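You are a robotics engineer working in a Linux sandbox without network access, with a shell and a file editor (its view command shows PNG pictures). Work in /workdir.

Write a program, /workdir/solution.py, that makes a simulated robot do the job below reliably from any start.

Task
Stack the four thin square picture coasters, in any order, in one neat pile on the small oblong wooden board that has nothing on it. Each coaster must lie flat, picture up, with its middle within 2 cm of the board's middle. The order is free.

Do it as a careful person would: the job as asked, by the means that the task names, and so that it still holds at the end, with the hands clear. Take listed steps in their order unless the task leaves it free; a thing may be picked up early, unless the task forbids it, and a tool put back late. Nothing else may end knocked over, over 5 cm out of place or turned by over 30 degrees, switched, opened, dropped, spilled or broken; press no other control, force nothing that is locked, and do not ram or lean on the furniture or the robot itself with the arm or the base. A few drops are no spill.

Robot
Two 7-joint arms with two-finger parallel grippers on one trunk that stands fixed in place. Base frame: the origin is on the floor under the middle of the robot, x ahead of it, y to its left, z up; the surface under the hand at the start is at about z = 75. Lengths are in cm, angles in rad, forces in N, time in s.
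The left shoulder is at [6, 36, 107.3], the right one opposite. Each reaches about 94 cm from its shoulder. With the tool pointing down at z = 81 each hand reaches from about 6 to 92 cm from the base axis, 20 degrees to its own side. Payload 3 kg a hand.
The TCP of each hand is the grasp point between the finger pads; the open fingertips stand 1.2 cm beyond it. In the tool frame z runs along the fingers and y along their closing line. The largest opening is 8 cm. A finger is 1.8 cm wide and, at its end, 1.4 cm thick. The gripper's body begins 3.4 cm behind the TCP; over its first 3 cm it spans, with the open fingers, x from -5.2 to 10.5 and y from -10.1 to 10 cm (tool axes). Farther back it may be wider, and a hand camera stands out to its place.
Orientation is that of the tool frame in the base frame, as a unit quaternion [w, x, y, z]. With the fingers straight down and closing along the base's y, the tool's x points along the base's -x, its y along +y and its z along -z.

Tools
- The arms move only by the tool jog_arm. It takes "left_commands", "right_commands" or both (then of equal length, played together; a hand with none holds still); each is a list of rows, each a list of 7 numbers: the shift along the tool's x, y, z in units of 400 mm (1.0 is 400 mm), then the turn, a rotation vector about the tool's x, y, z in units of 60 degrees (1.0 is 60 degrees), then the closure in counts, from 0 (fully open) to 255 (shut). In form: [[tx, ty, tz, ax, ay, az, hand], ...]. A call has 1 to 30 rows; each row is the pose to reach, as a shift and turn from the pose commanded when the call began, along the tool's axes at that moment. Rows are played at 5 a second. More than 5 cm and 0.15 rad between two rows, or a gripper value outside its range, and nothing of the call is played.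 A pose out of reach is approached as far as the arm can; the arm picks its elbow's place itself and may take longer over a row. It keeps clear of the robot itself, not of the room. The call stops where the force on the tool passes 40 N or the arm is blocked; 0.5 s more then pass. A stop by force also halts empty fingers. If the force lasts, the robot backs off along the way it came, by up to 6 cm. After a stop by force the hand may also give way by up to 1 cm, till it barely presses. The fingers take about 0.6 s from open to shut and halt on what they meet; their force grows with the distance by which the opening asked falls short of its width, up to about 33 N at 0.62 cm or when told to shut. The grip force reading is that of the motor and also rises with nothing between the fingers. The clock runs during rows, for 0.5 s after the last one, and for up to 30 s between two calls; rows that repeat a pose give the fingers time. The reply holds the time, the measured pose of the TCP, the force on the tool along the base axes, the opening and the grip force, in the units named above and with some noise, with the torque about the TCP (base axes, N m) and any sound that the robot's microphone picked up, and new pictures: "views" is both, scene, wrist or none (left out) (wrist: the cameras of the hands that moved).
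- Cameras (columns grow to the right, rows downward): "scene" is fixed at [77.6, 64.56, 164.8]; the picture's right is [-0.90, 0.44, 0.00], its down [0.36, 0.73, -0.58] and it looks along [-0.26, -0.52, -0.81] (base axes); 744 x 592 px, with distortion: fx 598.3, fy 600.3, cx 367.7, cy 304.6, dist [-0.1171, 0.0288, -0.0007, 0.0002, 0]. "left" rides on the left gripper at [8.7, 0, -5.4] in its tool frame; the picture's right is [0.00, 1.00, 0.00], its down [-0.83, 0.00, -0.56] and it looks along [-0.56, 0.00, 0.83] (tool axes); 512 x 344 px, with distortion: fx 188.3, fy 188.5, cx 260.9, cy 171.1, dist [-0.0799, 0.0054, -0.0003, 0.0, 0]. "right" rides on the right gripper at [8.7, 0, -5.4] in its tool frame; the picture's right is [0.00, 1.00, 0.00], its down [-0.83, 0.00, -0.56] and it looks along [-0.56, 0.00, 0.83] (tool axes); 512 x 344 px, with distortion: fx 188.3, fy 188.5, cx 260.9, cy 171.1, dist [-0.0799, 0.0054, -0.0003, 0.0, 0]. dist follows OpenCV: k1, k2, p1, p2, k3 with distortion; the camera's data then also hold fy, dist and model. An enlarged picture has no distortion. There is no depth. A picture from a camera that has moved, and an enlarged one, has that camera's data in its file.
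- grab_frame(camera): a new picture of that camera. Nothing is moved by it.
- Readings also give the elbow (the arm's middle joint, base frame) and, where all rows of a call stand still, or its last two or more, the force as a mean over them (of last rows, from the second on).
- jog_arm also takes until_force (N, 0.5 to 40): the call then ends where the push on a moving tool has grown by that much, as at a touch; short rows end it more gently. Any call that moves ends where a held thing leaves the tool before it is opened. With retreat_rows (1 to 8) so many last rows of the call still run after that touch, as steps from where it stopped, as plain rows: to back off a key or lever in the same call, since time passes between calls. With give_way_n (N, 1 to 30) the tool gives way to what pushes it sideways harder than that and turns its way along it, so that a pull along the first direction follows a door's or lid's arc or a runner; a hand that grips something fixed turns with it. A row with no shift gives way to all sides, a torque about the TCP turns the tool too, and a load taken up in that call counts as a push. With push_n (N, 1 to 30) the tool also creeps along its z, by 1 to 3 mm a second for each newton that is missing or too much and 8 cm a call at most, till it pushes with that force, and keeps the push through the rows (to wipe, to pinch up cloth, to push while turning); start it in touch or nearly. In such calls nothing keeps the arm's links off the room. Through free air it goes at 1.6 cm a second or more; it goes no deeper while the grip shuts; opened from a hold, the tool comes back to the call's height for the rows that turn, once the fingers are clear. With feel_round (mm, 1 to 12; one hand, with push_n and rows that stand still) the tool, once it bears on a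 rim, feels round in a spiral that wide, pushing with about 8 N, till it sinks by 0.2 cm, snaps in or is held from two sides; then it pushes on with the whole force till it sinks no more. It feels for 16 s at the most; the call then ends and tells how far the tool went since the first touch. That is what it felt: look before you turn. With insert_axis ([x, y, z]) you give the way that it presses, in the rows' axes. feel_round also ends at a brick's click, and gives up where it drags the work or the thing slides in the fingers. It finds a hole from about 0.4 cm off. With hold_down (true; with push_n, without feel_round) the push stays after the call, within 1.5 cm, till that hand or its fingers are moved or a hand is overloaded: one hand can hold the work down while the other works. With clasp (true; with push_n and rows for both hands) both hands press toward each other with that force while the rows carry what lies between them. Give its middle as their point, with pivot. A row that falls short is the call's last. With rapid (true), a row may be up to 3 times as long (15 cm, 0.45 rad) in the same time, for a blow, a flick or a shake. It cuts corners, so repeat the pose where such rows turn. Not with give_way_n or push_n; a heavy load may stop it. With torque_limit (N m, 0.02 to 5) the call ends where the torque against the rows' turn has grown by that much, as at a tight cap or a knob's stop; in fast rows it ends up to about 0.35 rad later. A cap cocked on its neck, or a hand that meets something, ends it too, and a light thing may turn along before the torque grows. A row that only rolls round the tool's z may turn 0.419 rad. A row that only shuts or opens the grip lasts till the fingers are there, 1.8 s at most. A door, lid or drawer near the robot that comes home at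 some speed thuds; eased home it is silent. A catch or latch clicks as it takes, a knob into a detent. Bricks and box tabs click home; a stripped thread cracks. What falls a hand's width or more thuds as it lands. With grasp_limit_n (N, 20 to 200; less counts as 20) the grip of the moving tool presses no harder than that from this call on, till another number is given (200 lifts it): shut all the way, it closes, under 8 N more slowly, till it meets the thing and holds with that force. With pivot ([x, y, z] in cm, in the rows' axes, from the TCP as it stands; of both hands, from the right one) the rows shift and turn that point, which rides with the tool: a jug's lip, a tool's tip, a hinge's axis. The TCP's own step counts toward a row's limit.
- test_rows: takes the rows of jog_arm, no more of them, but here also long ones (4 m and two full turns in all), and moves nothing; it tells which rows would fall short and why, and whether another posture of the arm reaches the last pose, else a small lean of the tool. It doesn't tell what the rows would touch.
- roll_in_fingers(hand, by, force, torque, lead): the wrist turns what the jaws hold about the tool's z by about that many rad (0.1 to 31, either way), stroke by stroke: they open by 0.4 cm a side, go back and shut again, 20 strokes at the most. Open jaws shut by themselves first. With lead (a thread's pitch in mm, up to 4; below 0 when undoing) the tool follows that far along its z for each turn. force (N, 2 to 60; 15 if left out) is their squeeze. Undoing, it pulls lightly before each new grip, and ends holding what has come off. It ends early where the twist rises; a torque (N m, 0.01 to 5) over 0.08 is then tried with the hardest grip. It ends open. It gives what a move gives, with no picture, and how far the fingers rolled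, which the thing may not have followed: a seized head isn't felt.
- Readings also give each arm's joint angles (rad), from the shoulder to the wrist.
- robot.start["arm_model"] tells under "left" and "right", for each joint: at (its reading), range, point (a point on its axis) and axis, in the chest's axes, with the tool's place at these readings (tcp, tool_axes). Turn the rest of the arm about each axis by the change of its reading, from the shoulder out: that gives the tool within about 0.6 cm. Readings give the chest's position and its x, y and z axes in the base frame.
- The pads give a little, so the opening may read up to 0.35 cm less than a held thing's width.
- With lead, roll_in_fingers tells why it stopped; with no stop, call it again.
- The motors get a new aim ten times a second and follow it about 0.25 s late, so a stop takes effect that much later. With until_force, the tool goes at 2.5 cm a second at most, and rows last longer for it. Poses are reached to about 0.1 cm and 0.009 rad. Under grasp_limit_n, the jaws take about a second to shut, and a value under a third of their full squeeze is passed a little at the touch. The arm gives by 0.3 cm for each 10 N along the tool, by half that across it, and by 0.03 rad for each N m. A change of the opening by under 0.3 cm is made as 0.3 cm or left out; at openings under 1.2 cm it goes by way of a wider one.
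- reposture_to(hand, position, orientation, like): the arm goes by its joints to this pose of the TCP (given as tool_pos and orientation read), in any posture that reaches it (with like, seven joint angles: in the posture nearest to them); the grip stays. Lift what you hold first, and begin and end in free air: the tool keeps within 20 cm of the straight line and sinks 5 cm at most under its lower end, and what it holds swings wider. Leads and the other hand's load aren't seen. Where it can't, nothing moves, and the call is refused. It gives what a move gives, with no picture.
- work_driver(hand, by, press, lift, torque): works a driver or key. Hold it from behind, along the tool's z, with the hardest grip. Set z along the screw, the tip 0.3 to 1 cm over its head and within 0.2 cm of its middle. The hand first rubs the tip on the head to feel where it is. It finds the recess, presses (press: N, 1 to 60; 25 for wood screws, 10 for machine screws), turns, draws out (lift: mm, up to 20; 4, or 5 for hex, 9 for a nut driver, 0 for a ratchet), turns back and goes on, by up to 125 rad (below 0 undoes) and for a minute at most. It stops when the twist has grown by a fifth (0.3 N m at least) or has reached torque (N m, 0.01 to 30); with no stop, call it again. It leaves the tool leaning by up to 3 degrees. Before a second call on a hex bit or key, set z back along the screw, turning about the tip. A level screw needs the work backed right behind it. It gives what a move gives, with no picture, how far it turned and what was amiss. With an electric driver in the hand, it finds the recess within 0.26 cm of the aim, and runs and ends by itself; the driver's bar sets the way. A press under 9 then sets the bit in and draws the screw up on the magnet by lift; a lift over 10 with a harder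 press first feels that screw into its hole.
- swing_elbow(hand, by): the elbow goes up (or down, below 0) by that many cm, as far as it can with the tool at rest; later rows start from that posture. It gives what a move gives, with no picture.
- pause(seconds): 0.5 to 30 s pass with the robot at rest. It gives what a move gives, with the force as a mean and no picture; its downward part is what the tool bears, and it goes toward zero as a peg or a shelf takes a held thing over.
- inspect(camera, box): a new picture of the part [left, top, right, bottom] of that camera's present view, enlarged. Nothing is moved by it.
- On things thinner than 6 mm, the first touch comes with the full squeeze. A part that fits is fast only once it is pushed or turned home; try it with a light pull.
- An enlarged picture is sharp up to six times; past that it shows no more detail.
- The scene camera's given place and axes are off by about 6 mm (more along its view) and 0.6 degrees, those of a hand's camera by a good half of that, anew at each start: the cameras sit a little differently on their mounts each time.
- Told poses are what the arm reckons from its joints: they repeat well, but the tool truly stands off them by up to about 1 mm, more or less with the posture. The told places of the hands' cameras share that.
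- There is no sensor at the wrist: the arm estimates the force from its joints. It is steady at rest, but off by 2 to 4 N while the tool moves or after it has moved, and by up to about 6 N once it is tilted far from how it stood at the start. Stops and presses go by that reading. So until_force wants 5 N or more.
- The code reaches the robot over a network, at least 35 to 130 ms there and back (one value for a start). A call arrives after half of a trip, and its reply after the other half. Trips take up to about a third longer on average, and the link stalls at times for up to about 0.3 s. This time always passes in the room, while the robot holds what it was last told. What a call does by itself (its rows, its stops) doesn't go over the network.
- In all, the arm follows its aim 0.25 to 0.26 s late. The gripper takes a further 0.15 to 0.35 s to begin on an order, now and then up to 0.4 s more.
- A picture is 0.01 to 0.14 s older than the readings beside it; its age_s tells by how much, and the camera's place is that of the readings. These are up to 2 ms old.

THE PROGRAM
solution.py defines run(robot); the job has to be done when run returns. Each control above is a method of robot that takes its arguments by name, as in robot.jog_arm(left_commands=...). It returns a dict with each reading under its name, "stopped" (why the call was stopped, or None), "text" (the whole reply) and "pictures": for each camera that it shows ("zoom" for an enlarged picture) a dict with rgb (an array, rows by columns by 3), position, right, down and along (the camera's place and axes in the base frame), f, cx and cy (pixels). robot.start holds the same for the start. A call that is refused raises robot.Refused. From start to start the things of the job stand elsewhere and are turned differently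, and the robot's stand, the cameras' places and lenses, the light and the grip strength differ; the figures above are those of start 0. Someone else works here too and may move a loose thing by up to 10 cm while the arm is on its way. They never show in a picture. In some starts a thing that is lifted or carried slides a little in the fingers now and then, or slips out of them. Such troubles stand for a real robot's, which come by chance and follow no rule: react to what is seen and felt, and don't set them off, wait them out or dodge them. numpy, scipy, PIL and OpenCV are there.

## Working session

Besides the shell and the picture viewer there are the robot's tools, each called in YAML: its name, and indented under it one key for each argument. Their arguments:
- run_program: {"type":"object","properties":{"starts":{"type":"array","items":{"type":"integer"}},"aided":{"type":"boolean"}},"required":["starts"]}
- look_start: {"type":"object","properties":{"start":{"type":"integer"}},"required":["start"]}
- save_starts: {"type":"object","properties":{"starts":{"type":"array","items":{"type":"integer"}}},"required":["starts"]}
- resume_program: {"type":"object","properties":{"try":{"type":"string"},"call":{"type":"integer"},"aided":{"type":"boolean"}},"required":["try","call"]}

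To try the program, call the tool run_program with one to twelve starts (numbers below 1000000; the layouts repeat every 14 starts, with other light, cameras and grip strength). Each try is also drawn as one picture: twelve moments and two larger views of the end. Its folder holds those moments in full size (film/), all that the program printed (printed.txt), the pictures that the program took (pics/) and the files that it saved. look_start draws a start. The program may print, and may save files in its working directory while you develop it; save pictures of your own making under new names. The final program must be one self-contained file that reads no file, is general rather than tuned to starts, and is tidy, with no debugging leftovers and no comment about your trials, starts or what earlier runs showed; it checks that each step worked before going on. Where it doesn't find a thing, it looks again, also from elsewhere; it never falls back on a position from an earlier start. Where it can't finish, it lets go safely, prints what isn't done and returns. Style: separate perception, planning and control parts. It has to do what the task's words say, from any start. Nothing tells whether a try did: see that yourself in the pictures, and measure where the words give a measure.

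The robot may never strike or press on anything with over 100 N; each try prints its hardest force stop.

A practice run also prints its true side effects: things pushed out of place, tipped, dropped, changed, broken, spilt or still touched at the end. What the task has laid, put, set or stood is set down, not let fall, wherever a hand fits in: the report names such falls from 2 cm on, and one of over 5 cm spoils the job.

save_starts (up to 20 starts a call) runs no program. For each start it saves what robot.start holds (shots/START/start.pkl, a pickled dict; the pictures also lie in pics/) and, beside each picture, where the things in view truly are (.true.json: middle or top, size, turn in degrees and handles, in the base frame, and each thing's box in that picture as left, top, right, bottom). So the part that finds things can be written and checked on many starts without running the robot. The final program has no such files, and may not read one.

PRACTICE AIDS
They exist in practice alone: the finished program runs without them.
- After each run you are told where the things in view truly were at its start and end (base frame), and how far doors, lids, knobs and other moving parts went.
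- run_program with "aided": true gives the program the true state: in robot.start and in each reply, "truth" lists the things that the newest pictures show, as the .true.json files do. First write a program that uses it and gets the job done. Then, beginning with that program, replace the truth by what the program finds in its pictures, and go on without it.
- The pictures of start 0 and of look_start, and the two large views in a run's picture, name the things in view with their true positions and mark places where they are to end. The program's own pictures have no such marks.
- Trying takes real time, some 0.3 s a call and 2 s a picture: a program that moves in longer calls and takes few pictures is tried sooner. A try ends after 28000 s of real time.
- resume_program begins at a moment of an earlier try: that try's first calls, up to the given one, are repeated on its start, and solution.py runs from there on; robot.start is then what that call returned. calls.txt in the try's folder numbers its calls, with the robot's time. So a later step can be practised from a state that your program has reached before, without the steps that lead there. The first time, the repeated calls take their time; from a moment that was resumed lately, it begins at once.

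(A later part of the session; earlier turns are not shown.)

```bash
cd /workdir && cat src/c_map.py src/d_plan.py
```

```text
def wood_masks(view, table_z):
    """Pixels that have the hue of the table, and those that also have its depth of colour."""
    red, green, blue = np.moveaxis(view.rgb, -1, 0)
    tint = np.dstack([(green - blue) / np.maximum(red - blue, 1), (red - blue) / (red + 10)])
    values, seen = view.sample(tint, at_height(lattice(range(50, 96, 2), range(-40, 41, 2)), table_z))
    if seen.sum() < 50:
        return None
    hue, depth = np.median(values[seen], axis=0)
    alike = np.abs(tint[..., 0] - hue + 0.02) < 0.1
    return np.dstack([alike & (tint[..., 1] > 0.5 * depth), tint[..., 1] > 0.68 * depth]).astype(np.float32)


def map_table(views, slabs, table_z):
    """On a 1 cm grid: how far inside the table a cell is, and how high the clutter on it.

    Space counts as empty where the cameras see bare table or a slab through it.
    """
    grid = lattice(*[np.arange(low, high + 1) for low, high in AREA.T])
    levels = np.arange(0.0, 17.0)
    voxels = at_height(grid[:, :, None], table_z + levels).reshape(len(grid), -1, 3)
    votes, looks = 0, 0
    for view in views:
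        masks = wood_masks(view, table_z)
        if masks is None:
            continue
        for slab in slabs:
            corners = at_height(slab.points(lattice((-1.15, 1.15), (-1.15, 1.15))), slab.top)
            cv2.fillConvexPoly(masks, cv2.convexHull(view.pixels(corners).reshape(-1, 2).astype(np.int32)), (1, 1))
        values, seen = view.sample(masks, voxels)
        votes, looks = votes + values * seen[..., None], looks + seen[..., None]
    share = (votes / np.maximum(looks, 1)).reshape(*grid.shape[:2], len(levels), 2)

    depth = np.cumsum((share[::-1, :, 0, 1] > 0.6) - 0.15, axis=0)[::-1]
    slope, edge = siegelslopes(grid[np.argmax(depth, axis=0), 0, 0], grid[0, :, 1])
    inside = grid[..., 0] + 0.5 - (edge + slope * grid[..., 1])

    filled = (share[..., 0] < 0.25) & (inside > 2)[..., None]
    filled = ndimage.binary_opening(filled, np.ones((2, 2, 1)))
    bridged = ndimage.binary_dilation(filled, np.ones((1, 1, 3)))
    filled &= ndimage.binary_propagation(filled & (levels == 2), mask=bridged)
    return inside, np.where(filled, levels, 0).max(axis=-1)


class World:
    """What is known of the table: the board, the pile, the loose coasters and the clutter."""

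    def __init__(self):
        self.mounts = {camera: np.zeros(6) for camera in ("scene", *SIDES)}
        self.table_z = TABLE_Z
        self.board = self.inside = self.clutter = None
        self.pile, self.loose = [], []

    @property
    def missing(self):
        return COASTER_COUNT - len(self.pile) - len(self.loose)

    @property
    def pile_top(self):
        return self.board.top + len(self.pile) * COASTER[2]

    @property
    def strays(self):
        """Coasters that lie on the board or the pile, but not as they should."""
        return [coaster for coaster in self.loose if coaster.base > self.table_z + 0.1]

    def others(self, coaster):
        return [slab for slab in (self.board, *self.pile, *self.loose) if slab not in (coaster, None)]

    def views(self, reply):
        parts = list(robot_parts(reply))
        return [View(picture, self.mounts[camera], parts) for camera, picture in reply["pictures"].items()]

    def calibrate(self, views):
        """Calibrate the cameras on the board and the coasters, while all of them lie on the table."""
        marks = (propose_slabs(views, COASTER, self.table_z, AREA)[:COASTER_COUNT]
                 + propose_slabs(views, BOARD, self.table_z, AREA)[:1])
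        rise = calibrate(views, [mark for mark in marks if has_right_colours(views, mark)], self.mounts)
        self.table_z = TABLE_Z + rise * (abs(rise) > 0.4)

    def survey(self, views):
        """Find the board and the loose coasters afresh, and map the clutter."""
        self.loose = []
        self.update(views)
        self.inside, self.clutter = map_table(views, self.others(None), self.table_z)

    def update(self, views):
        """Follow the board, the pile and the loose coasters.  A hidden coaster stays where it was seen."""
        self.track_pile(views)
        found = [slab for slab in find_slabs(views, COASTER, self.table_z)
                 if self.board is None or self.board.distance(slab.centre) > 3]
        unseen = [old for old in self.loose if all(norm(old.centre - new.centre) > 8 for new in found)]
        self.loose = (found + unseen)[:COASTER_COUNT - len(self.pile)]

    def track_board(self, views):
        """Look for the board; returns how far it has gone, or None if it is not seen.  The pile rides with it."""
        old = self.board
        if old is None:
            boards = find_slabs(views, BOARD, self.table_z)
            self.board = min(boards, key=lambda board: np.std(blueness(views, board)), default=None)
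            return self.board and 0.0
        new = confirm(views, old) or next(iter(find_slabs(views, BOARD, self.table_z, around(old, 13))), None)
        if new is None or norm(new.centre - old.centre) < 0.5:
            return new and 0.0
        new.yaw = old.yaw + wrap(new.yaw - old.yaw, np.pi)
        for slab in self.pile + self.strays:
            slab.centre = new.centre + (slab.centre - old.centre) @ old.axes.T @ new.axes
            slab.yaw += new.yaw - old.yaw
        self.board = new
        return norm(new.centre - old.centre)

    def on_board(self, views, base):
        """The coaster that is seen at that height over the board, in a list of one or none."""
        return find_slabs(views, COASTER, base, around(self.board, 7), NARROW)[:1]

    def track_pile(self, views):
        """Tells whether the top coaster is seen on the board's middle; one seen off it is loose again."""
        if self.track_board(views) is None or not self.pile:
            return False
        for top in self.on_board(views, self.pile[-1].base):
            self.pile.pop()
            centred = norm(top.centre - self.board.centre) < PILE_TOLERANCE
            (self.pile if centred else self.loose).append(top)
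            return centred
        return False

    def track_coaster(self, views, coaster):
        """Look for a loose coaster near its last place; returns how far it has gone, or None if it is not seen."""
        found = [slab for slab in find_slabs(views, COASTER, coaster.base, around(coaster, 13),
                                             NARROW if coaster in self.strays else WIDE)
                 if all(other.distance(slab.centre) > 2 or other.top < slab.top for other in self.others(coaster))]
        if not found:
            return None
        shift = norm(found[0].centre - coaster.centre)
        coaster.centre, coaster.yaw = found[0].centre, found[0].yaw
        return shift


# =============================================================================
# Planning
# =============================================================================

# Distances from the shoulder to the wrist joint; the arm is straight at 72.
FOLDED, LEAST_STRETCH, EASY_STRETCH, FULL_STRETCH = 24.0, 38.0, 68.0, 70.4
SPLAY = 5 * DEG
LANDING_GAP = 0.9
CARRY_CLEARANCE = 1.5
LOOK_HEIGHT = 11.0
CLOSE_LOOK_HEIGHT = 4.5
PUSH_OPENING = 4.0
# Ways to clasp, from the firmest to the one that reaches farthest: the forward
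# lean of the hands, and how far behind the coaster's middle the fingertips begin.
GRIPS = [(0, 1.4), (0, 3.0), (10 * DEG, 3.0), (15 * DEG, 3.4), (20 * DEG, 3.6), (22 * DEG, 4.1)]


def fingertips(opening=0.0):
    """Points on the ends of the fingers, in the tool frame."""
    return lattice((-0.9, 0.9), np.outer((-1, 1), opening / 2 + np.array([0, 0.7, 1.4])).ravel(), (1.2,)).reshape(-1, 3)


def hand_underside(opening):
    """Points on the fingers, the gripper's body and the camera, in the tool frame."""
    return np.concatenate([part.reshape(-1, 3) for part in (
        fingertips(opening),
        lattice((-1.1, 1.1), (-2.7 - opening / 2, 2.7 + opening / 2), (-2.0,)),
        lattice((-2.5, 2.5), np.linspace(-10.2, 10.2, 8), (-3.4,)),
        lattice((-5.2,), (-3, 0, 3), (-3.4,)),
        lattice((6.5, 10.5), (-2, 2), (-3.4,)))])


def stretch(hand, pose):
    """Distance from the shoulder to the wrist joint."""
    axis = pose.rotation[:, 2]
    offset = shoulder(hand) - (pose.position - WRIST_BEHIND_TCP * axis)
    along = offset @ axis
    return np.hypot(np.sqrt(norm(offset) ** 2 - along ** 2) - WRIST_OFFSET, along)


def on_map(values, xy):
    cells = np.clip(np.rint(xy - AREA[0]).astype(int), 0, np.array(values.shape) - 1)
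    return values[cells[..., 0], cells[..., 1]]


class Room:
    """The free space for handling one coaster.  All tests take arrays of places."""

    def __init__(self, world, coaster):
        self.world, self.slabs = world, world.others(coaster)
        disc = norm(lattice(range(-2, 3), range(-2, 3))) < 2.3
        self.roof = world.table_z + ndimage.grey_dilation(np.where(world.clutter > 0, world.clutter + 1, -1),
                                                          footprint=disc)
        self.to_clutter = ndimage.distance_transform_edt(world.clutter == 0)

    def is_free(self, points):
        xy, z = points[..., :2], points[..., 2]
        free = z > on_map(self.roof, xy)
        for slab in self.slabs:
            low = z < slab.top + 0.4
            free[low] &= slab.distance(xy[low]) > 0.45
        return free.all(axis=-1)

    def fits_hand(self, hand, pose, opening=0.0):
        """Whether fingers, hand and wrist keep clear of everything but the handled coaster."""
        flange = -(WRIST_BEHIND_TCP - 5) * pose.rotation[:, 2]
        arcs = np.array([[-np.cos(a), SIDES[hand] * np.sin(a), 0] for a in np.arange(-75, 91, 15) * DEG])
        arcs -= np.outer(arcs @ pose.rotation[:, 2], pose.rotation[:, 2])
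        wrist = flange + np.concatenate([8 * arcs, 14 * arcs]) + 3 * UP
        shape = np.concatenate([hand_underside(opening) @ pose.rotation.T, wrist])
        return self.is_free(pose.position[..., None, :] + shape)

    def margin(self, coaster, centres):
        """The gap between the coaster, were it at these centres, and the nearest other thing."""
        shape = replace(coaster, centre=np.zeros(2))
        ring = lattice(*[np.linspace(-1, 1, 5)] * 2).reshape(-1, 2)
        ring = ring[np.abs(ring).max(axis=1) == 1]
        rim = centres[..., None, :] + shape.points(ring)
        gaps = [on_map(self.to_clutter, rim) - 1]
        for slab in self.slabs:
            gaps += [slab.distance(rim), shape.distance(slab.points(ring) - centres[..., None, :])]
        return np.concatenate(gaps, axis=-1).min(axis=-1)


@dataclass
class Clasp:
    """Both hands back to back, their shut fingers a gap away from two opposite sides of a coaster."""

    centre: np.ndarray
    yaw: float
    height: float
    gap: float
    lean: float
    back: float

    @property
    def leftward(self):
        return np.array([-np.sin(self.yaw), np.cos(self.yaw), 0])

    def poses(self):
        left = self.leftward
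        ahead = np.cross(left, UP)
        poses = {}
        for hand, side in SIDES.items():
            rotation = turn(-side * SPLAY * ahead) @ turn(-self.lean * left) @ pointing_down(self.yaw - side * 90 * DEG)
            corner = rotation @ [-0.9, -1.4 * side, 1.2]
            corner[2] = (fingertips() @ rotation[2]).min()
            offset = side * (COASTER[0] / 2 + self.gap) * left - self.back * ahead - corner
            poses[hand] = Pose(at_height(self.centre, self.height) + offset, rotation)
        return poses

    def toward(self, other, share):
        return Clasp(*[a + (b - a) * share for a, b in zip(vars(self).values(), vars(other).values())])

    def carried_to(self, target):
        """The clasps along the way from here to just over the target."""
        lifted = replace(self, height=max(target.base, self.height) + CARRY_CLEARANCE, gap=0)
        over = replace(lifted, centre=target.centre, yaw=target.yaw)
        return [lifted.toward(over, share) for share in np.linspace(0, 1, 10)]

    def stretches(self):
        return np.array([stretch(hand, pose) for hand, pose in self.poses().items()])


def pile_target(world):
    """Where the next coaster goes: on the board's middle and square with it, as far as reach allows."""
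    board = world.board
    if board is None:
        return None
    square = wrap(board.yaw, 90 * DEG)
    inward = -board.centre / norm(board.centre)
    for short, twist in product((0, 0.6, 1.2), sorted(np.arange(-45, 46, 5) * DEG, key=abs)):
        centre, yaw = board.centre + short * inward, wrap(square + twist, 90 * DEG)
        if Clasp(centre, yaw, board.top, 0, *GRIPS[-1]).stretches().max() < FULL_STRETCH - 0.5 * (short == 0):
            return Slab(COASTER, centre, yaw, world.pile_top)
    return None


def usable_grips(target):
    """The grips with which both arms reach the target."""
    needed = [Clasp(target.centre, target.yaw, target.base, 0, *grip).stretches().max() for grip in GRIPS]
    limit = max(EASY_STRETCH, min(needed[-2], FULL_STRETCH))
    grips = [grip for grip, need in zip(GRIPS, needed) if need <= limit and leaves_wrists_room(target.centre, grip)]
    return grips[:1] + [grip for grip in grips[1:] if grip[0] <= 15 * DEG]


def leaves_wrists_room(centres, grip):
    """Close to the trunk or far to one side the forearms would meet."""
    return (centres[..., 0] > 36 + 45 * grip[0]) & (np.abs(centres[..., 1]) < 28)


def has_room(room, clasps):
    """Whether both hands, and the coaster between them, keep clear of other things."""
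    tests = [room.fits_hand(hand, pose) for clasp in clasps for hand, pose in clasp.poses().items()]
    return np.all(tests + [on_map(room.to_clutter, clasp.centre) > 7.5 for clasp in clasps], axis=0)


def can_clasp(room, coaster, centres, grip, target):
    """Whether the coaster, at each of these centres, could be clasped and carried to the target."""
    pick = Clasp(centres, wrap(coaster.yaw, 90 * DEG), coaster.base, LANDING_GAP, *grip)
    stretches = pick.stretches()
    good = leaves_wrists_room(centres, grip) & (stretches.min(axis=0) > LEAST_STRETCH)
    good &= stretches.max(axis=0) < (FULL_STRETCH if coaster in room.world.strays else EASY_STRETCH)
    for pose in pick.poses().values():
        good &= on_map(room.world.inside, pose.position[..., :2]) > 2.5
    pick = replace(pick, centre=centres[good])
    landing = [replace(pick, height=coaster.base + 0.45, gap=gap) for gap in (LANDING_GAP, 0)]
    good[good] = has_room(room, landing + pick.carried_to(target))
    return good


def clasp_plans(room, coaster, target):
    """The clasps that could take the coaster from where it lies."""
    for grip in usable_grips(target):
        if can_clasp(room, coaster, coaster.centre[None], grip, target)[0]:
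            yield Clasp(coaster.centre, wrap(coaster.yaw, 90 * DEG), coaster.base, LANDING_GAP, *grip)


def slide_route(room, coaster, target):
    """The easiest way over the table to a place where the coaster can be clasped; empty if there is none."""
    first = np.ceil(AREA[0] - coaster.centre).astype(int)
    grid = coaster.centre + first + lattice(*[range(int(span)) for span in AREA[1] - AREA[0]])
    start = tuple(np.clip(-first, 0, np.array(grid.shape[:2]) - 1))
    margin, inside = room.margin(coaster, grid), on_map(room.world.inside, grid)
    allowed = (margin >= min(0.6, margin[start] - 0.1)) & (inside >= min(5.0, inside[start] - 0.1))
    toll = (1 + np.clip(2.5 - margin, 0, 9) + np.clip(8 - inside, 0, 9) / 2
            + np.clip(13 - on_map(room.to_clutter, grid), 0, 9) / 3)
    toll[~allowed] = np.inf
    goals = (margin > 0.6) & (inside > 5)
    goals[goals] = np.any([can_clasp(room, coaster, grid[goals], grip, target)
                           for grip in usable_grips(target)[:3:2]], axis=0)
    goals = ndimage.binary_erosion(goals, iterations=2) & (norm(grid - coaster.centre) > 2.5)

    moves = [(i, j) for i, j in product((-1, 0, 1), repeat=2) if i or j]
    rows, columns = goals.shape
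    cost = np.pad(np.where(goals, 0, np.inf), 1, constant_values=np.inf)
    while True:
        options = np.array([cost[1 + i:1 + i + rows, 1 + j:1 + j + columns] + np.hypot(i, j) * toll
                            for i, j in moves])
        best = np.where(goals, 0, options.min(axis=0))
        if np.array_equal(best, cost[1:-1, 1:-1]):
            break
        cost[1:-1, 1:-1] = best
    if np.isinf(best[start]):
        return []
    cells, choice = [start], options.argmin(axis=0)
    while not goals[cells[-1]]:
        cells.append(tuple(np.add(cells[-1], moves[choice[cells[-1]]])))
    return np.array([grid[cell] for cell in cells])


def first_leg(room, coaster, route):
    """The longest straight shift along a route that passes other things no closer than the route does."""
    margins = room.margin(coaster, route)
    for end in range(len(route) - 1, 1, -1):
        line = np.linspace(route[0], route[end], end + 1)
        if (room.margin(coaster, line) > np.minimum(margins[:end + 1], 2.0) - 0.4).all():
            return route[end] - route[0]
    return route[1] - route[0]


@dataclass
class Stroke:
    """A straight move of one hand that slides a coaster by shift.

    Open fingers push the coaster from behind; shut ones press on it and drag it.  The hand
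    looks from over a spot of the coaster, and its fingers go from spot + begin to spot + end.
    """

    hand: str
    rotation: np.ndarray
    opening: float
    shift: np.ndarray
    spot: np.ndarray
    begin: np.ndarray
    end: np.ndarray

    def poses(self, centre, height):
        """The hand with the lowest part of its fingertips at that height, over the spot of a coaster at centre."""
        tips = fingertips(self.opening) @ self.rotation.T
        lowest = tips[tips[:, 2] < tips[:, 2].min() + 0.01].mean(axis=0)
        return {self.hand: Pose(at_height(centre + self.spot, height) - lowest, self.rotation)}

    def surface(self, coaster):
        """The height of what lies under the fingertips."""
        return coaster.base if self.opening else coaster.top


def pushes(room, coaster, shift):
    """Strokes, each with a cost, that have a finger on either side of the line through the coaster's middle."""
    ahead = shift / norm(shift)
    across = 0.6 * PUSH_OPENING * np.array([-ahead[1], ahead[0]])
    backward = -np.arange(0, 14, 0.1)[:, None] * ahead

    def behind(offsets, gap):
        """The least move back that takes points on the coaster that far out of it."""
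        return backward[np.argmax(coaster.distance(coaster.centre + offsets + backward[:, None]).min(axis=1) > gap)]

    chord = 2 * across + behind(across, 0) - behind(-across, 0)
    for hand, sense in product(SIDES, (1, -1)):
        rotation = pointing_down(np.arctan2(-sense * chord[0], sense * chord[1]))
        tips = (fingertips(PUSH_OPENING) @ rotation.T)[:, :2]
        yield 0, Stroke(hand, rotation, PUSH_OPENING, shift, np.zeros((1, 2)),
                        behind(tips, LANDING_GAP), shift + behind(tips, 0))


def drags(room, coaster, shift):
    """Strokes, each with a cost for every spot, in which an edge of the fingertips grips the coaster's face."""
    tilts = {(0, 20): 0, (0, 30): 0.2, (14, 14): 0.8, (-14, 14): 0.8, (0, 12): 1, (15, 0): 1.5, (-15, 0): 1.5,
             (0, -14): 1.5}
    spots = coaster.points(lattice(*[(-0.7, -0.35, 0, 0.35, 0.7)] * 2).reshape(-1, 2))
    spots = spots[on_map(room.world.inside, spots) > 3] - coaster.centre
    for (hand, side), yaw, tilt in product(SIDES.items(), range(-195, 91, 15), tilts):
        rotation = pointing_down(side * yaw * DEG) @ turn(np.array([*tilt, 0]) * DEG)
        yield (tilts[tilt] + 0.12 * norm(spots + 0.07 * shift) ** 2,
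               Stroke(hand, rotation, 0.0, shift, spots, np.zeros(2), 1.1 * shift))


def effort(room, coaster, stroke, aim):
    """How awkward a stroke is at each of its spots; infinite where the hand has no room or no reach."""
    side = SIDES[stroke.hand]
    places = coaster.centre + np.array([(0, 0), *np.linspace(stroke.begin, stroke.end, 12), stroke.shift])
    heights = np.array([coaster.base + CLOSE_LOOK_HEIGHT, *[stroke.surface(coaster)] * 12, coaster.base + LOOK_HEIGHT])
    yaw = side * yaw_and_tilt(stroke.hand, stroke.rotation)[0] / DEG
    if (side * places[:, 1] < -10).any() or not -196 < yaw < 91:
        return np.inf
    pose = stroke.poses(places[:, None], heights[:, None])[stroke.hand]
    reach = stretch(stroke.hand, pose)
    good = room.fits_hand(stroke.hand, pose, stroke.opening) & (reach > FOLDED) & (reach < FULL_STRETCH - 0.7)
    cost = 0.5 * norm(turn_between(aim.rotation, stroke.rotation)) + max(yaw, 0) / 45
    return np.where(good.all(axis=0), cost + 0.3 * np.maximum(reach.max(axis=0) - 66, 0), np.inf)


def stroke_plans(room, coaster, shift, aims):
    """Ways for one hand to slide the coaster by that shift, or a part of it; the handiest first."""
    for kind, longest in (pushes, 30), (pushes, 12), (drags, 16), (pushes, 4), (drags, 4):
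        plans = []
        for costs, stroke in kind(room, coaster, shift * min(1, longest / norm(shift))):
            costs = costs + effort(room, coaster, stroke, aims[stroke.hand])
            if np.isfinite(costs).any():
                plans.append((costs.min(), replace(stroke, spot=stroke.spot[costs.argmin()])))
        yield from [stroke for _, stroke in sorted(plans, key=lambda plan: plan[0])[:12]]


def next_steps(world, aims):
    """Coasters, each with a clasp or a stroke for it; the most useful step first.  Strays go before all else."""
    target = pile_target(world)
    if target is None:
        return
    coasters = sorted(world.strays or world.loose, key=lambda coaster: norm(coaster.centre - target.centre))
    rooms = {coaster: Room(world, coaster) for coaster in coasters}
    for coaster, room in rooms.items():
        for clasp in clasp_plans(room, coaster, target):
            yield coaster, clasp
    routes = {coaster: slide_route(room, coaster, target) for coaster, room in rooms.items()}
    for coaster, route in sorted(routes.items(), key=lambda item: len(item[1])):
        if len(route):
            for stroke in stroke_plans(rooms[coaster], coaster, first_leg(rooms[coaster], coaster, route), aims):
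                yield coaster, stroke
```

```bash
cd /workdir && cat src/e_ctl.py src/f_job.py src/z_debug.py dev/build.sh
```

```text
# =============================================================================
# Control
# =============================================================================

MOST_ROWS = 30
TRAVEL_HEIGHT = 19.0
# The arms give like springs, so forces are set by aiming this far into a surface.
TOUCH, PRESS, SQUEEZE = 0.22, 0.25, 0.4
# Joint angles at rest with the elbows out, which keeps the forearms apart in a clasp.
ELBOWS_OUT = [-1.4, 0.6, 1.55, 2.1, -0.68, 1.12, -1.07]


class Setback(Exception):
    """A step has not worked as planned."""


def both_hands(x, y, z, yaw, pitch=0):
    """Mirrored poses of the two hands; the angles are in degrees."""
    return {hand: Pose(np.array([x, side * y, z], float), pointing_down(-side * yaw * DEG) @ turn([0, pitch * DEG, 0]))
            for hand, side in SIDES.items()}


REST = both_hands(60, 37, 103, 90)
VIEWPOINTS = [[both_hands(44, 25, 112, 0), both_hands(77, 25, 106, 175, 25)],
              [both_hands(56, 42, 104, 0, 25), both_hands(50, 18, 104, 20, 25), both_hands(74, 18, 100, 160, 30),
               both_hands(72, 44, 102, 175, 25)]]


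def eased(count):
    """Shares of a move that starts and ends gently; its longest step is 1.5 times the mean."""
    share = np.arange(1, count + 1) / count
    return share * share * (3 - 2 * share)


def glide(starts, goals, speed=4.5):
    """Steps from one set of poses to another, no longer than speed."""
    ends = {hand: [np.concatenate([pose.position, yaw_and_tilt(hand, pose.rotation)])
                   for pose in (starts[hand], goals[hand])] for hand in goals}
    length = max(max(norm(b[:3] - a[:3]) / speed, norm(b[3:] - a[3:]) / 0.125) for a, b in ends.values())
    steps = []
    for share in eased(int(1.5 * length) + 1):
        values = {hand: a + (b - a) * share for hand, (a, b) in ends.items()}
        steps.append({hand: Pose(v[:3], turn([v[4], v[5], 0]) @ pointing_down(v[3])) for hand, v in values.items()})
    return steps


def raised(poses, height):
    return {hand: Pose(at_height(position[:2], max(position[2], height)), rotation)
            for hand, (position, rotation) in poses.items()}


class Arms:
    """Moves the hands along steps: dicts from hand to pose, five a second."""

    def __init__(self, robot):
        self.robot, self.reply = robot, robot.start
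        self.aims = {hand: tool_pose(self.reply, hand) for hand in SIDES}
        self.openings = dict.fromkeys(SIDES, 0.0)

    def lag(self, hand):
        """How far something holds the hand off its aim."""
        return tool_pose(self.reply, hand).position - self.aims[hand].position

    def commands(self, steps):
        def row(hand, pose):
            aim = self.aims[hand]
            shift = aim.rotation.T @ (pose.position - aim.position) / 40
            twist = turn_between(aim.rotation, pose.rotation) / (60 * DEG)
            return [*shift.tolist(), *twist.tolist(), round(255 * (1 - self.openings[hand] / 8))]

        return {hand + "_commands": [row(hand, step[hand]) for step in steps] for hand in steps[0]}

    def can_follow(self, steps):
        try:
            return "fall short" not in self.robot.test_rows(**self.commands(steps))["text"]
        except self.robot.Refused:
            return False

    def follow(self, steps, views="none"):
        while steps:
            turned = [max(norm(turn_between(self.aims[hand].rotation, pose.rotation)) for hand, pose in step.items())
                      for step in steps[:MOST_ROWS]]
            count = next((k for k, angle in enumerate(turned) if k and angle > 2.95), len(turned))
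            now, steps = steps[:count], steps[count:]
            self.reply = self.robot.jog_arm(**self.commands(now), views="none" if steps else views)
            self.aims.update(now[-1])
            failed = [hand for hand in now[-1]
                      if self.reply["stopped"] or hand + " hand out of reach" in self.reply["text"]]
            if failed:
                self.aims.update({hand: tool_pose(self.reply, hand) for hand in failed})
                raise Setback("a move ended early: %s" % (self.reply["stopped"] or "out of reach"))

    def way_to(self, goals):
        """The corners of a way to the goals that passes over the clutter."""
        height = TABLE_Z + TRAVEL_HEIGHT
        return [raised({hand: self.aims[hand] for hand in goals}, height), raised(goals, height), goals]

    def move(self, *corners, speed=4.5, views="none"):
        legs = zip((self.aims, *corners), corners)
        self.follow([step for start, goal in legs for step in glide(start, goal, speed)], views)

    def travel(self, goals, views="none"):
        self.move(*self.way_to(goals), views=views)

    def rest(self, hands=tuple(SIDES), views="none"):
        """Bring hands to rest at the sides, with their elbows out."""
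        self.openings.update(dict.fromkeys(hands, 0.0))
        self.travel({hand: REST[hand] for hand in hands}, views)
        pictures = self.reply
        for hand in hands:
            if np.abs(np.subtract(self.reply[hand + "_joint angles"], ELBOWS_OUT)).max() > 0.35:
                x, y, z, w = map(float, Rotation.from_matrix(REST[hand].rotation).as_quat())
                try:
                    self.reply = self.robot.reposture_to(hand=hand, position=REST[hand].position.tolist(),
                                                         orientation=[w, x, y, z], like=ELBOWS_OUT)
                except self.robot.Refused:
                    continue
                if self.reply["stopped"]:
                    self.aims[hand] = tool_pose(self.reply, hand)
        return pictures

    def let_go(self):
        """Take the hands a little apart, if they stand as in a clasp."""
        apart = self.aims["left"].position - self.aims["right"].position
        if norm(apart) < 12.5:
            self.move({hand: Pose(position + SIDES[hand] * apart / norm(apart), rotation)
                       for hand, (position, rotation) in self.aims.items()}, speed=0.5)


def run_stroke(arms, stroke, coaster):
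    """Touch down, slide the coaster, and rise to look at it."""

    def at(offset, height):
        return stroke.poses(coaster.centre + offset, height)

    surface = stroke.surface(coaster)
    above, near = at(stroke.begin, coaster.top + 1.3), at(stroke.begin, surface + 0.35)
    arms.follow(glide(arms.aims, above, 3.0) + glide(above, near, 1.0)
                + glide(near, at(stroke.begin, surface - TOUCH), 0.18))
    lag = arms.lag(stroke.hand)[2]
    if lag > TOUCH + 0.25:
        raise Setback("a fingertip stands on something")
    if lag > 0.06:
        surface += lag - TOUCH
    elif not stroke.opening:
        raise Setback("the fingertips do not meet the coaster")
    height = surface + 0.14 if stroke.opening else surface - PRESS
    first, last = at(stroke.begin, height), at(stroke.end, height)
    if stroke.opening:
        steps = [first] + glide(first, last, 1.0)
    else:
        steps = [at(offset, height) for offset in np.linspace(stroke.begin, stroke.end, int(4 * norm(stroke.end)) + 2)]
    lifted = at(stroke.end, coaster.top + 1.3)
    arms.follow(steps + [last] + glide(last, lifted, 0.8) + glide(lifted, at(stroke.shift, coaster.base + LOOK_HEIGHT)),
                views="wrist")


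class Tongs:
    """The two hands worked together as one pair of tongs."""

    def __init__(self, arms, clasp):
        self.arms, self.clasp = arms, clasp
        self.trim = dict.fromkeys(SIDES, 0.0)

    def steps(self, speed, **changes):
        """Steps to a changed clasp, which counts as the present one from here on."""
        old, new = self.clasp, replace(self.clasp, **changes)
        length = max(norm(a.position - b.position) for a, b in zip(old.poses().values(), new.poses().values()))
        count = int(1.5 * max(length / speed, abs(new.yaw - old.yaw) / 0.07)) + 1
        self.clasp = new
        return [{hand: Pose(position + self.trim[hand] * UP, rotation)
                 for hand, (position, rotation) in old.toward(new, share).poses().items()} for share in eased(count)]

    def feel_table(self, table_z):
        """Touch the table with both hands, to learn at what height each of them meets it."""
        for depth in TOUCH * np.arange(1, 4):
            self.arms.follow(self.steps(1.0, height=table_z + 0.55 - depth) + self.steps(0.15, height=table_z - depth))
            lags = {hand: self.arms.lag(hand)[2] for hand in SIDES}
            if abs(lags["left"] - lags["right"]) > 0.25 or max(lags.values()) > TOUCH + 0.35:
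                raise Setback("a fingertip stands on something")
            if min(lags.values()) > 0.06:
                self.trim = {hand: lag - depth for hand, lag in lags.items()}
                return
        raise Setback("the fingertips do not meet the table")

    def hold(self, steps, views="none"):
        """Follow steps after which the coaster has to be between the hands."""
        self.arms.follow(steps, views)
        if (self.arms.lag("left") - self.arms.lag("right")) @ self.clasp.leftward < 0.5 * SQUEEZE:
            raise Setback("there is nothing between the hands")

    def close(self, base):
        self.hold(self.steps(0.5, height=base + 0.13) + self.steps(0.3, gap=-SQUEEZE))

    def carry(self, place, height, views="none"):
        self.hold(self.steps(0.8, height=height) + self.steps(1.6, centre=place.centre, yaw=place.yaw), views)

    def set_down(self, base):
        """Lower the coaster, let go of it and rise to look at it."""
        self.hold(self.steps(0.4, height=base + 0.18))
        self.arms.follow(self.steps(0.4, gap=0.7) + self.steps(1.5, height=base + 2)
                         + self.steps(3.0, height=base + LOOK_HEIGHT, gap=3), views="wrist")


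# =============================================================================
# The job
# =============================================================================

MOST_STEPS = 50
MOST_SURVEYS = 4
MOST_ATTEMPTS = 2


class Job:
    """Looks, picks the next step, does it and checks it, until the pile stands."""

    def __init__(self, robot):
        self.robot, self.arms, self.world = robot, Arms(robot), World()
        self.attempts = Counter()
        self.surveys = 0
        self.carrying = False

    def seen(self):
        return self.world.views(self.arms.reply)

    def survey(self):
        """Look over the whole table; from further places too, if anything stays unfound."""
        world, views = self.world, self.seen()
        self.surveys += 1
        for viewpoints in VIEWPOINTS:
            for poses in viewpoints:
                self.arms.travel(poses, views="wrist")
                views += self.seen()
            views += world.views(self.arms.rest(views="both"))
            if not self.attempts:
                world.calibrate(views)
            world.survey(views)
            if world.board and not world.missing:
                return

    def look_again(self):
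        """Clear the hands away and see how everything lies now."""
        world = self.world
        self.arms.let_go()
        views = world.views(self.arms.rest(views="both"))
        world.update(views)
        if self.carrying and world.missing:
            world.loose += world.on_board(views, world.pile_top)
        self.carrying = False

    def check_place(self, coaster, tolerance=1.0):
        """Measure the coaster in the latest pictures; it has to be about where it is expected."""
        shift = self.world.track_coaster(self.seen(), coaster)
        if shift is None:
            self.world.loose.remove(coaster)
            raise Setback("a coaster is not seen where it is expected")
        if shift > tolerance:
            raise Setback("a coaster lies %.1f cm from where it is expected" % shift)

    def slide(self, coaster, stroke):
        """Push or drag the coaster over the table."""
        arms, hand = self.arms, stroke.hand
        arms.openings[hand] = stroke.opening
        arms.travel(stroke.poses(coaster.centre, coaster.base + LOOK_HEIGHT), views="wrist")
        self.check_place(coaster)
        arms.move(stroke.poses(coaster.centre, coaster.base + CLOSE_LOOK_HEIGHT), speed=3.0, views="wrist")
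        self.check_place(coaster)
        run_stroke(arms, stroke, coaster)
        coaster.centre = coaster.centre + stroke.shift
        self.check_place(coaster, 0.6 * norm(stroke.shift) + 0.5)

    def pick_up(self, coaster, clasp):
        """Come down on both sides of the coaster and clasp it; returns the tongs that hold it."""
        arms, world = self.arms, self.world
        tongs = Tongs(arms, replace(clasp, height=coaster.base + LOOK_HEIGHT, gap=3))

        def on_coaster():
            return dict(centre=coaster.centre, yaw=clasp.yaw + wrap(coaster.yaw - clasp.yaw, 90 * DEG))

        arms.travel(tongs.clasp.poses(), views="wrist")
        self.check_place(coaster)
        arms.follow(tongs.steps(3.0, height=coaster.base + CLOSE_LOOK_HEIGHT, gap=LANDING_GAP, **on_coaster()), "wrist")
        self.check_place(coaster)
        if not arms.can_follow(self.stacking_way(clasp, pile_target(world))):
            raise Setback("the arms could not carry the coaster in their present posture")
        arms.follow(tongs.steps(2.0, height=coaster.base + 2, **on_coaster()))
        if coaster not in world.strays:
            tongs.feel_table(coaster.base)
        world.loose.remove(coaster)
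        tongs.close(coaster.base)
        return tongs

    def bring_over_board(self, tongs):
        """Carry the coaster over the board's middle, wherever that is now; returns its place there, or None."""
        world = self.world
        target = pile_target(world)
        for _ in range(4):
            tongs.carry(target, target.base + CARRY_CLEARANCE, views="both")
            if world.track_board(self.seen()) == 0:
                return target
            lowered, target = replace(tongs.clasp, height=target.base), pile_target(world)
            if not (target and has_room(Room(world, None), lowered.carried_to(target))
                    and self.arms.can_follow(self.stacking_way(lowered, target))):
                break
        return None

    def stack(self, coaster, clasp):
        """Lay the coaster on the pile, or back in its place if that cannot be done."""
        tongs = self.pick_up(coaster, clasp)
        self.carrying, origin = True, tongs.clasp
        target = self.bring_over_board(tongs)
        if target is None:
            tongs.carry(origin, tongs.clasp.height)
            tongs.set_down(coaster.base)
            self.world.loose.append(coaster)
            raise Setback("the board is not where it was")
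        tongs.set_down(target.base)
        self.carrying = False
        self.world.pile.append(target)
        if not self.world.track_pile(self.seen()):
            raise Setback("the coaster is not seen on the middle of the board")
        self.look_again()

    @staticmethod
    def stacking_way(clasp, target):
        """The main poses of laying a clasped coaster on the target, for a test of reach."""
        carried = clasp.carried_to(target)
        ends = [replace(carried[-1], height=target.base + rise, gap=gap) for rise, gap in ((0, -SQUEEZE), (LOOK_HEIGHT, 3))]
        return [station.poses() for station in (clasp, *carried, *ends)]

    def is_in_reach(self, coaster, plan):
        """Bring to rest the hands that the plan wants there, and test its poses from that posture."""
        arms, is_clasp = self.arms, isinstance(plan, Clasp)
        away = [hand for hand in SIDES
                if (is_clasp or hand != plan.hand) and norm(arms.aims[hand].position - REST[hand].position) > 1]
        if away:
            arms.rest(away)
        if is_clasp:
            hover = replace(plan, height=plan.height + LOOK_HEIGHT, gap=3)
            return arms.can_follow(arms.way_to(hover.poses()) + self.stacking_way(plan, pile_target(self.world)))
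        start, over, down = arms.way_to(plan.poses(coaster.centre, coaster.base))
        ends = [plan.poses(coaster.centre + offset, coaster.base) for offset in (plan.begin, plan.end)]
        return arms.can_follow([start, *glide(start, over)[3::4], over, down, *ends])

    def step(self):
        """Do the best step that has not been tried in vain; tells whether there was one."""
        for coaster, plan in next_steps(self.world, self.arms.aims):
            if isinstance(plan, Clasp):
                act, manner = self.stack, (plan.lean, plan.back)
            else:
                act, manner = self.slide, (plan.hand, plan.opening, *np.rint(2 * plan.rotation[:, 0]))
            attempt = len(self.world.pile), *np.rint(coaster.centre / 3), manner
            if self.attempts[attempt] < MOST_ATTEMPTS and self.is_in_reach(coaster, plan):
                self.attempts[attempt] += 1
                act(coaster, plan)
                return True
        return False

    def run(self):
        world, unsettled = self.world, False
        for count in range(MOST_STEPS + 1):
            try:
                if unsettled or count == MOST_STEPS:
                    self.look_again()
                    unsettled = False
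                if len(world.pile) == COASTER_COUNT or count == MOST_STEPS:
                    break
                if world.clutter is None or not self.step():
                    if self.surveys == MOST_SURVEYS:
                        self.look_again()
                        break
                    self.survey()
            except (Setback, self.robot.Refused) as setback:
                print("Setback:", setback)
                unsettled = True
        self.report()

    def report(self):
        world = self.world
        print("%d of %d coasters are stacked on the board." % (len(world.pile), COASTER_COUNT))
        if pile_target(world) is None and len(world.pile) < COASTER_COUNT:
            print("Not done: the board is %s." % ("out of reach" if world.board else "not found"))
        for coaster in world.loose:
            print("Not done: the coaster at x = %.0f, y = %.0f." % tuple(coaster.centre))
        if world.missing:
            print("Not done: %d not found." % world.missing)


def run(robot):
    Job(robot).run()


# ---- development logging only ----
import pickle as _pk, time as _tm, traceback as _tb, builtins as _bi
np.set_printoptions(precision=2, suppress=True, linewidth=220)
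_log = open('log.txt', 'w'); _st = {'n': 0, 'clock': 0}
def _L(*a): _bi.print('[%3d %5.1f]' % (_st['n'], _st['clock']), *a, file=_log); _log.flush()
def print(*a): _bi.print(*a); _L('PRINT', *a)
def _f(x):
    if isinstance(x, Slab): return 'S(%s %.0f z%.2f s%.2f)' % (x.centre, wrap(x.yaw / DEG, 90 if x.size == COASTER else 180), x.base, x.score)
    if isinstance(x, Clasp): return 'Clasp(%s %.0f lean %.0f back %.1f)' % (x.centre, x.yaw / DEG, x.lean / DEG, x.back)
    if isinstance(x, Tongs): return ''
    if isinstance(x, Stroke): return '%s(%s %s spot %s shift %s)' % ('Push' if x.opening else 'Drag', x.hand, yaw_and_tilt(x.hand, x.rotation) / DEG, x.spot, x.shift)
    if isinstance(x, (list, tuple)): return '%d views' % len(x) if x and isinstance(x[0], View) else '[' + ' '.join(map(_f, x)) + ']'
    if isinstance(x, float): return '%.2f' % x
    return str(x).replace('\n', '')[:80]
def _wrap(owner, name, after=None, before=False):
    fn = getattr(owner, name) if owner else globals()[name]
    def g(*a, **k):
        args = ' '.join(map(_f, a[1:] if owner else a))
        if before: _L(name.upper(), args)
        try: r = fn(*a, **k)
        except Exception as e:
            _L(' ', name, 'raised', e, after(a[0]) if after else ''); raise
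        if not before: _L(' ', name, args, '->', _f(r), after(a[0]) if after else '')
        return r
    setattr(owner, name, g) if owner else globals().__setitem__(name, g)
_lags = lambda t: 'lag %s %s' % (t.arms.lag('left'), t.arms.lag('right'))
for _n in ('feel_table', 'close', 'carry'): _wrap(Tongs, _n, _lags)
_wrap(World, 'track_board', lambda w: _f(w.board))
_wrap(World, 'track_coaster')
for _n in ('slide', 'stack', 'survey'): _wrap(Job, _n, before=True)
_wrap(World, 'update', lambda w: 'board %s loose %s pile %s' % (_f(w.board), _f(w.loose), _f(w.pile)))
_wrap(None, 'find_slabs')
class _Robot:
    def __init__(s, r): s._r = r; s.start = r.start; s.Refused = r.Refused; s._save(r.start)
    def _save(s, rep):
        d = dict(rep); d['pictures'] = {k: {a: b for a, b in p.items() if a != 'rgb'} for k, p in (rep.get('pictures') or {}).items()}
        with open('replies.pkl', 'ab') as f: _pk.dump((_st['n'], d), f)
    def __getattr__(s, name):
        def g(**k):
            _st['n'] += 1
            try: rep = getattr(s._r, name)(**k)
            except s.Refused as e: _L('REFUSED', name, e); raise
            _st['clock'] = rep.get('clock') or _st['clock']; s._save(rep)
            extra = [l for l in rep['text'].split('\n') if not l.startswith(('clock', 'left_', 'right_', 'chest', 'every row', 'stops so far')) and 'pic' not in l and 'joints allow' not in l]
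            if extra or rep['stopped']: _L('NOTE', name, rep['stopped'], str(extra)[:300])
            if rep.get('truth'):
                t = rep['truth']; t = t.get('things', t) if isinstance(t, dict) else t
                _L('  TRUTH', ' '.join('%s%s y%.0f t%.0f' % (x['name'][0], x['centre'], wrap(x['yaw'], 90), x['tilt']) for x in t if x['name'] in ('coaster', 'fruit board')))
            return rep
        return g
_run = run
def run(robot):
    t = _tm.time()
    try: _run(_Robot(robot))
    except Exception: _L(_tb.format_exc()); raise
    _L('real %.0f s, cpu %.0f s' % (_tm.time() - t, _tm.process_time()))
#!/bin/sh
cd /workdir; cat src/[a-f]_*.py > dev/core.py
if [ "$1" = final ]; then cp dev/core.py solution.py; else cat dev/core.py src/z_debug.py > solution.py; fi
python3 -m py_compile solution.py; wc -l dev/core.py
```

```bash
cd /workdir && cat dev/t5.py dev/rep.py dev/mont.py && ls runs/010_start8 runs/010_start8/pics | head -80 && cat runs/010_start8/calls.txt | head -30
```

```text
import sys; sys.path.insert(0,'/workdir/dev')
from rep import *
from core import *
import re
def F(x): return 'None' if x is None else '(%.2f %.2f) %5.1f s%.2f'%(*x.centre,wrap(x.yaw/DEG,90 if x.size==COASTER else 180),x.score)
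for s in map(int,sys.argv[1:]):
    d='/workdir/runs/010_start%d'%s
    R=load(d,True); w=World()
    V=sum([w.views(R[n]) for n in (0,1,3,4)],[]); w.calibrate(V); w.survey(V); b0=w.board
    print('start',s,'board',F(w.board))
    log=open(d+'/log.txt').read()
    k=0
    for m in re.finditer(r'\[ *(\d+) [ \d.]+\]   carry \[(.*?)\] (\S+) (\S+) both ->',log):
        n=int(m[1]); out=[]
        for tag in 'CLR':
            V=w.views(R[n]); w.board=b0; r=w.track_board(V); b=blueness(V,w.board,(-0.88, -0.76, 0.76, 0.88))
            out+=[tag,r and F(w.board),np.percentile(b,[15,50,85])]+([F(x) for x in w.on_board(V,76.2+.5*k)] if tag!='C' else [])
            n=min(j for j in list(R)+[999] if j>n and (j==999 or R[j]['pictures']))
        print(*out); k+=1
import pickle, sys, numpy as np, json, cv2, os
np.set_printoptions(precision=2, suppress=True, linewidth=220)
def load(d, rgb=False):
    out={}
    with open(d+'/replies.pkl','rb') as f:
        while True:
            try: n,r=pickle.load(f)
            except EOFError: break
            out[n]=r
    import glob
    nums=sorted({os.path.basename(f).split('_')[0] for f in glob.glob(d+'/pics/*.png')},key=int)
    for num,r in zip(nums,[r for r in out.values() if r['pictures']]):
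        for cam,p in r['pictures'].items():
            p['file']=f'{d}/pics/{num}_{cam}.png'
            if rgb: p['rgb']=cv2.imread(p['file'])[...,::-1]
    return out
if __name__=='__main__':
    R=load(sys.argv[1])
    for n in map(int,sys.argv[3:]):
        r=R[n]; h=sys.argv[2]
        print(n,r['clock'],'p',np.array(r[h+'_tool_pos']),'F',np.array(r[h+'_ft_force']),'M',np.array(r[h+'_moment']),'w',r[h+'_grip_width'],r[h+'_finger_force'],'J',np.array(r[h+'_joint angles']), (r['stopped'] or '')[:20])
import sys
from PIL import Image
out=sys.argv[1]; cols=int(sys.argv[2]); w=int(sys.argv[3]); fs=sys.argv[4:]
ims=[Image.open(f).convert('RGB') for f in fs]
print([i.size for i in ims][:6])
ims=[i.resize((w,int(i.height*w/i.width)),Image.LANCZOS) for i in ims]
h=max(i.height for i in ims)
W=Image.new('RGB',(w*cols,h*((len(ims)+cols-1)//cols)))
for k,i in enumerate(ims): W.paste(i,((k%cols)*w,(k//cols)*h))
W.save(out)
runs/010_start8:
calls.txt
film
film.png
log.txt
pics
printed.txt
replies.pkl
solution.py

runs/010_start8/pics:
000_left.json
000_left.png
000_right.json
000_right.png
000_scene.json
000_scene.png
001_left.json
001_left.png
001_right.json
001_right.png
004_left.json
004_left.png
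004_right.json
004_right.png
005_left.json
005_left.png
005_right.json
005_right.png
005_scene.json
005_scene.png
011_left.json
011_left.png
011_right.json
011_right.png
012_left.json
012_left.png
012_right.json
012_right.png
018_left.json
018_left.png
018_right.json
018_right.png
018_scene.json
018_scene.png
020_left.json
020_left.png
020_right.json
020_right.png
021_left.json
021_left.png
021_right.json
021_right.png
021_scene.json
021_scene.png
023_left.json
023_left.png
024_left.json
024_left.png
029_left.json
029_left.png
029_right.json
029_right.png
029_scene.json
029_scene.png
031_left.json
031_left.png
032_left.json
032_left.png
036_left.json
036_left.png
036_right.json
036_right.png
036_scene.json
036_scene.png
038_left.json
038_left.png
038_right.json
038_right.png
040_left.json
1 2.0 s jog_arm
2 8.7 s jog_arm
3 10.9 s jog_arm
4 15.7 s jog_arm
5 19.8 s reposture_to
6 23.6 s reposture_to
7 29.8 s test_rows
8 34.2 s jog_arm
9 35.8 s jog_arm
10 36.8 s jog_arm
11 39.2 s jog_arm
12 41.4 s jog_arm
13 48.2 s jog_arm
14 50.1 s jog_arm
15 53.0 s jog_arm
16 57.0 s jog_arm
17 58.9 s test_rows
18 61.8 s jog_arm
19 63.3 s jog_arm
20 66.2 s jog_arm
21 70.1 s jog_arm
22 73.4 s jog_arm
23 75.2 s test_rows
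24 78.0 s jog_arm
25 79.4 s jog_arm
26 82.2 s jog_arm
27 83.5 s jog_arm
28 86.9 s jog_arm
29 87.7 s test_rows
30 92.8 s jog_arm
```

```bash
cd /workdir && python3 dev/mont.py my/m.png 3 600 runs/010_start8/pics/018_{left,right,scene}.png runs/010_start8/pics/021_{left,right,scene}.png && time python3 dev/t5.py 0 13 5 8
```

```text
[(512, 344), (512, 344), (744, 592), (512, 344), (512, 344), (744, 592)]
start 0 board (59.24 4.54) -77.5 s0.99
C 0.0 [-0.93 -0.83 -0.75] L 0.0 [-0.74 -0.68 -0.63] (59.22 4.51)  13.5 s0.76 R 0.0 [-0.52 -0.48 -0.45] (59.82 0.17)  12.6 s0.66
C 0.0 [-0.93 -0.79 -0.69] L 0.0 [-0.74 -0.68 -0.65] (59.88 4.83)  10.3 s0.98 R 0.0 [-0.57 -0.49 -0.45] (59.98 4.45)  11.4 s0.85
C 0.0 [-0.98 -0.84 -0.72] L 0.0 [-0.78 -0.71 -0.68] (59.40 4.85)  11.3 s0.98 R 0.0 [-0.63 -0.49 -0.4 ] (59.49 4.79)  13.2 s0.83
C None [-1.01 -0.83  0.31] L None [-0.79 -0.7   0.24] (59.58 5.16)  13.5 s0.78 R None [-0.63  0.    0.14] (59.73 5.07)  14.3 s0.83
start 13 board (71.20 11.96)  -0.4 s0.99
C 0.0 [-0.76 -0.64 -0.6 ] L 0.0 [-0.68 -0.63 -0.6 ] (66.71 11.93)  -0.4 s0.67 R 0.0 [-0.66 -0.63 -0.6 ] (71.18 12.07)   1.1 s0.97
C 0.0 [-0.76 -0.65 -0.61] L 0.0 [-0.68 -0.63 -0.6 ] (71.30 11.73)   0.0 s0.94 R 0.0 [-0.67 -0.64 -0.6 ] (71.30 11.85)   0.7 s0.88
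C 0.0 [-0.77 -0.65 -0.59] L 0.0 [-0.7  -0.63 -0.61] (71.23 11.35)  -0.7 s0.86 R 0.0 [-0.68 -0.64 -0.61] (71.28 11.20)   1.7 s0.89
C 0.0 [-0.76 -0.65 -0.51] L 0.0 [-0.68 -0.63 -0.61] (71.12 11.18)  -0.1 s0.81 R 0.0 [-0.69 -0.65 -0.62] (71.33 11.22)   1.0 s0.95
start 5 board (59.35 -1.53)  16.2 s0.99
C 0.0 [-0.68 -0.63 -0.52] L 0.0 [-0.66 -0.62 -0.59] (59.32 -1.59)  15.3 s0.88 R 0.0 [-0.62 -0.57 -0.54] (59.16 -1.59)  16.0 s0.97
C 0.0 [-0.63 -0.56 -0.47] L 0.0 [-0.69 -0.63 -0.59] (59.27 -1.54)  17.4 s0.98 R 0.0 [-0.63 -0.58 -0.55] (59.16 -1.57)  17.2 s0.90
C 0.0 [-0.6  -0.52 -0.4 ] L 0.0 [-0.68 -0.63 -0.61] (59.53 -1.81)  16.0 s0.94 R 0.0 [-0.64 -0.6  -0.55] (59.49 -1.59)  16.3 s0.92
C 0.0 [-0.62 -0.52 -0.41] L 0.0 [-0.69 -0.64 -0.61] (59.40 -1.52)  16.9 s0.98 R 0.0 [-0.64 -0.6  -0.3 ] (59.38 -1.61)  16.5 s0.92
start 8 board (83.82 3.67) -36.8 s0.95
C None [-0.93 -0.69 -0.52] L None [-0.96 -0.8  -0.61] (83.88 3.47) -36.0 s0.95 R None [-1.16 -1.02 -0.54] (83.94 3.53) -36.4 s0.98
C None [-0.91 -0.63 -0.34] L None [-0.96 -0.82 -0.62] (83.71 3.22) -37.8 s0.97 R None [-1.19 -1.02 -0.54] (83.97 3.29) -39.4 s0.95
C None [-0.9  -0.63 -0.22] L None [-0.99 -0.84 -0.63] (83.72 3.18) -37.9 s0.92 R None [-1.2  -1.04 -0.55] (83.81 3.31) -37.1 s0.98
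real	0m36.564s
user	0m39.447s
sys	0m0.880s
```

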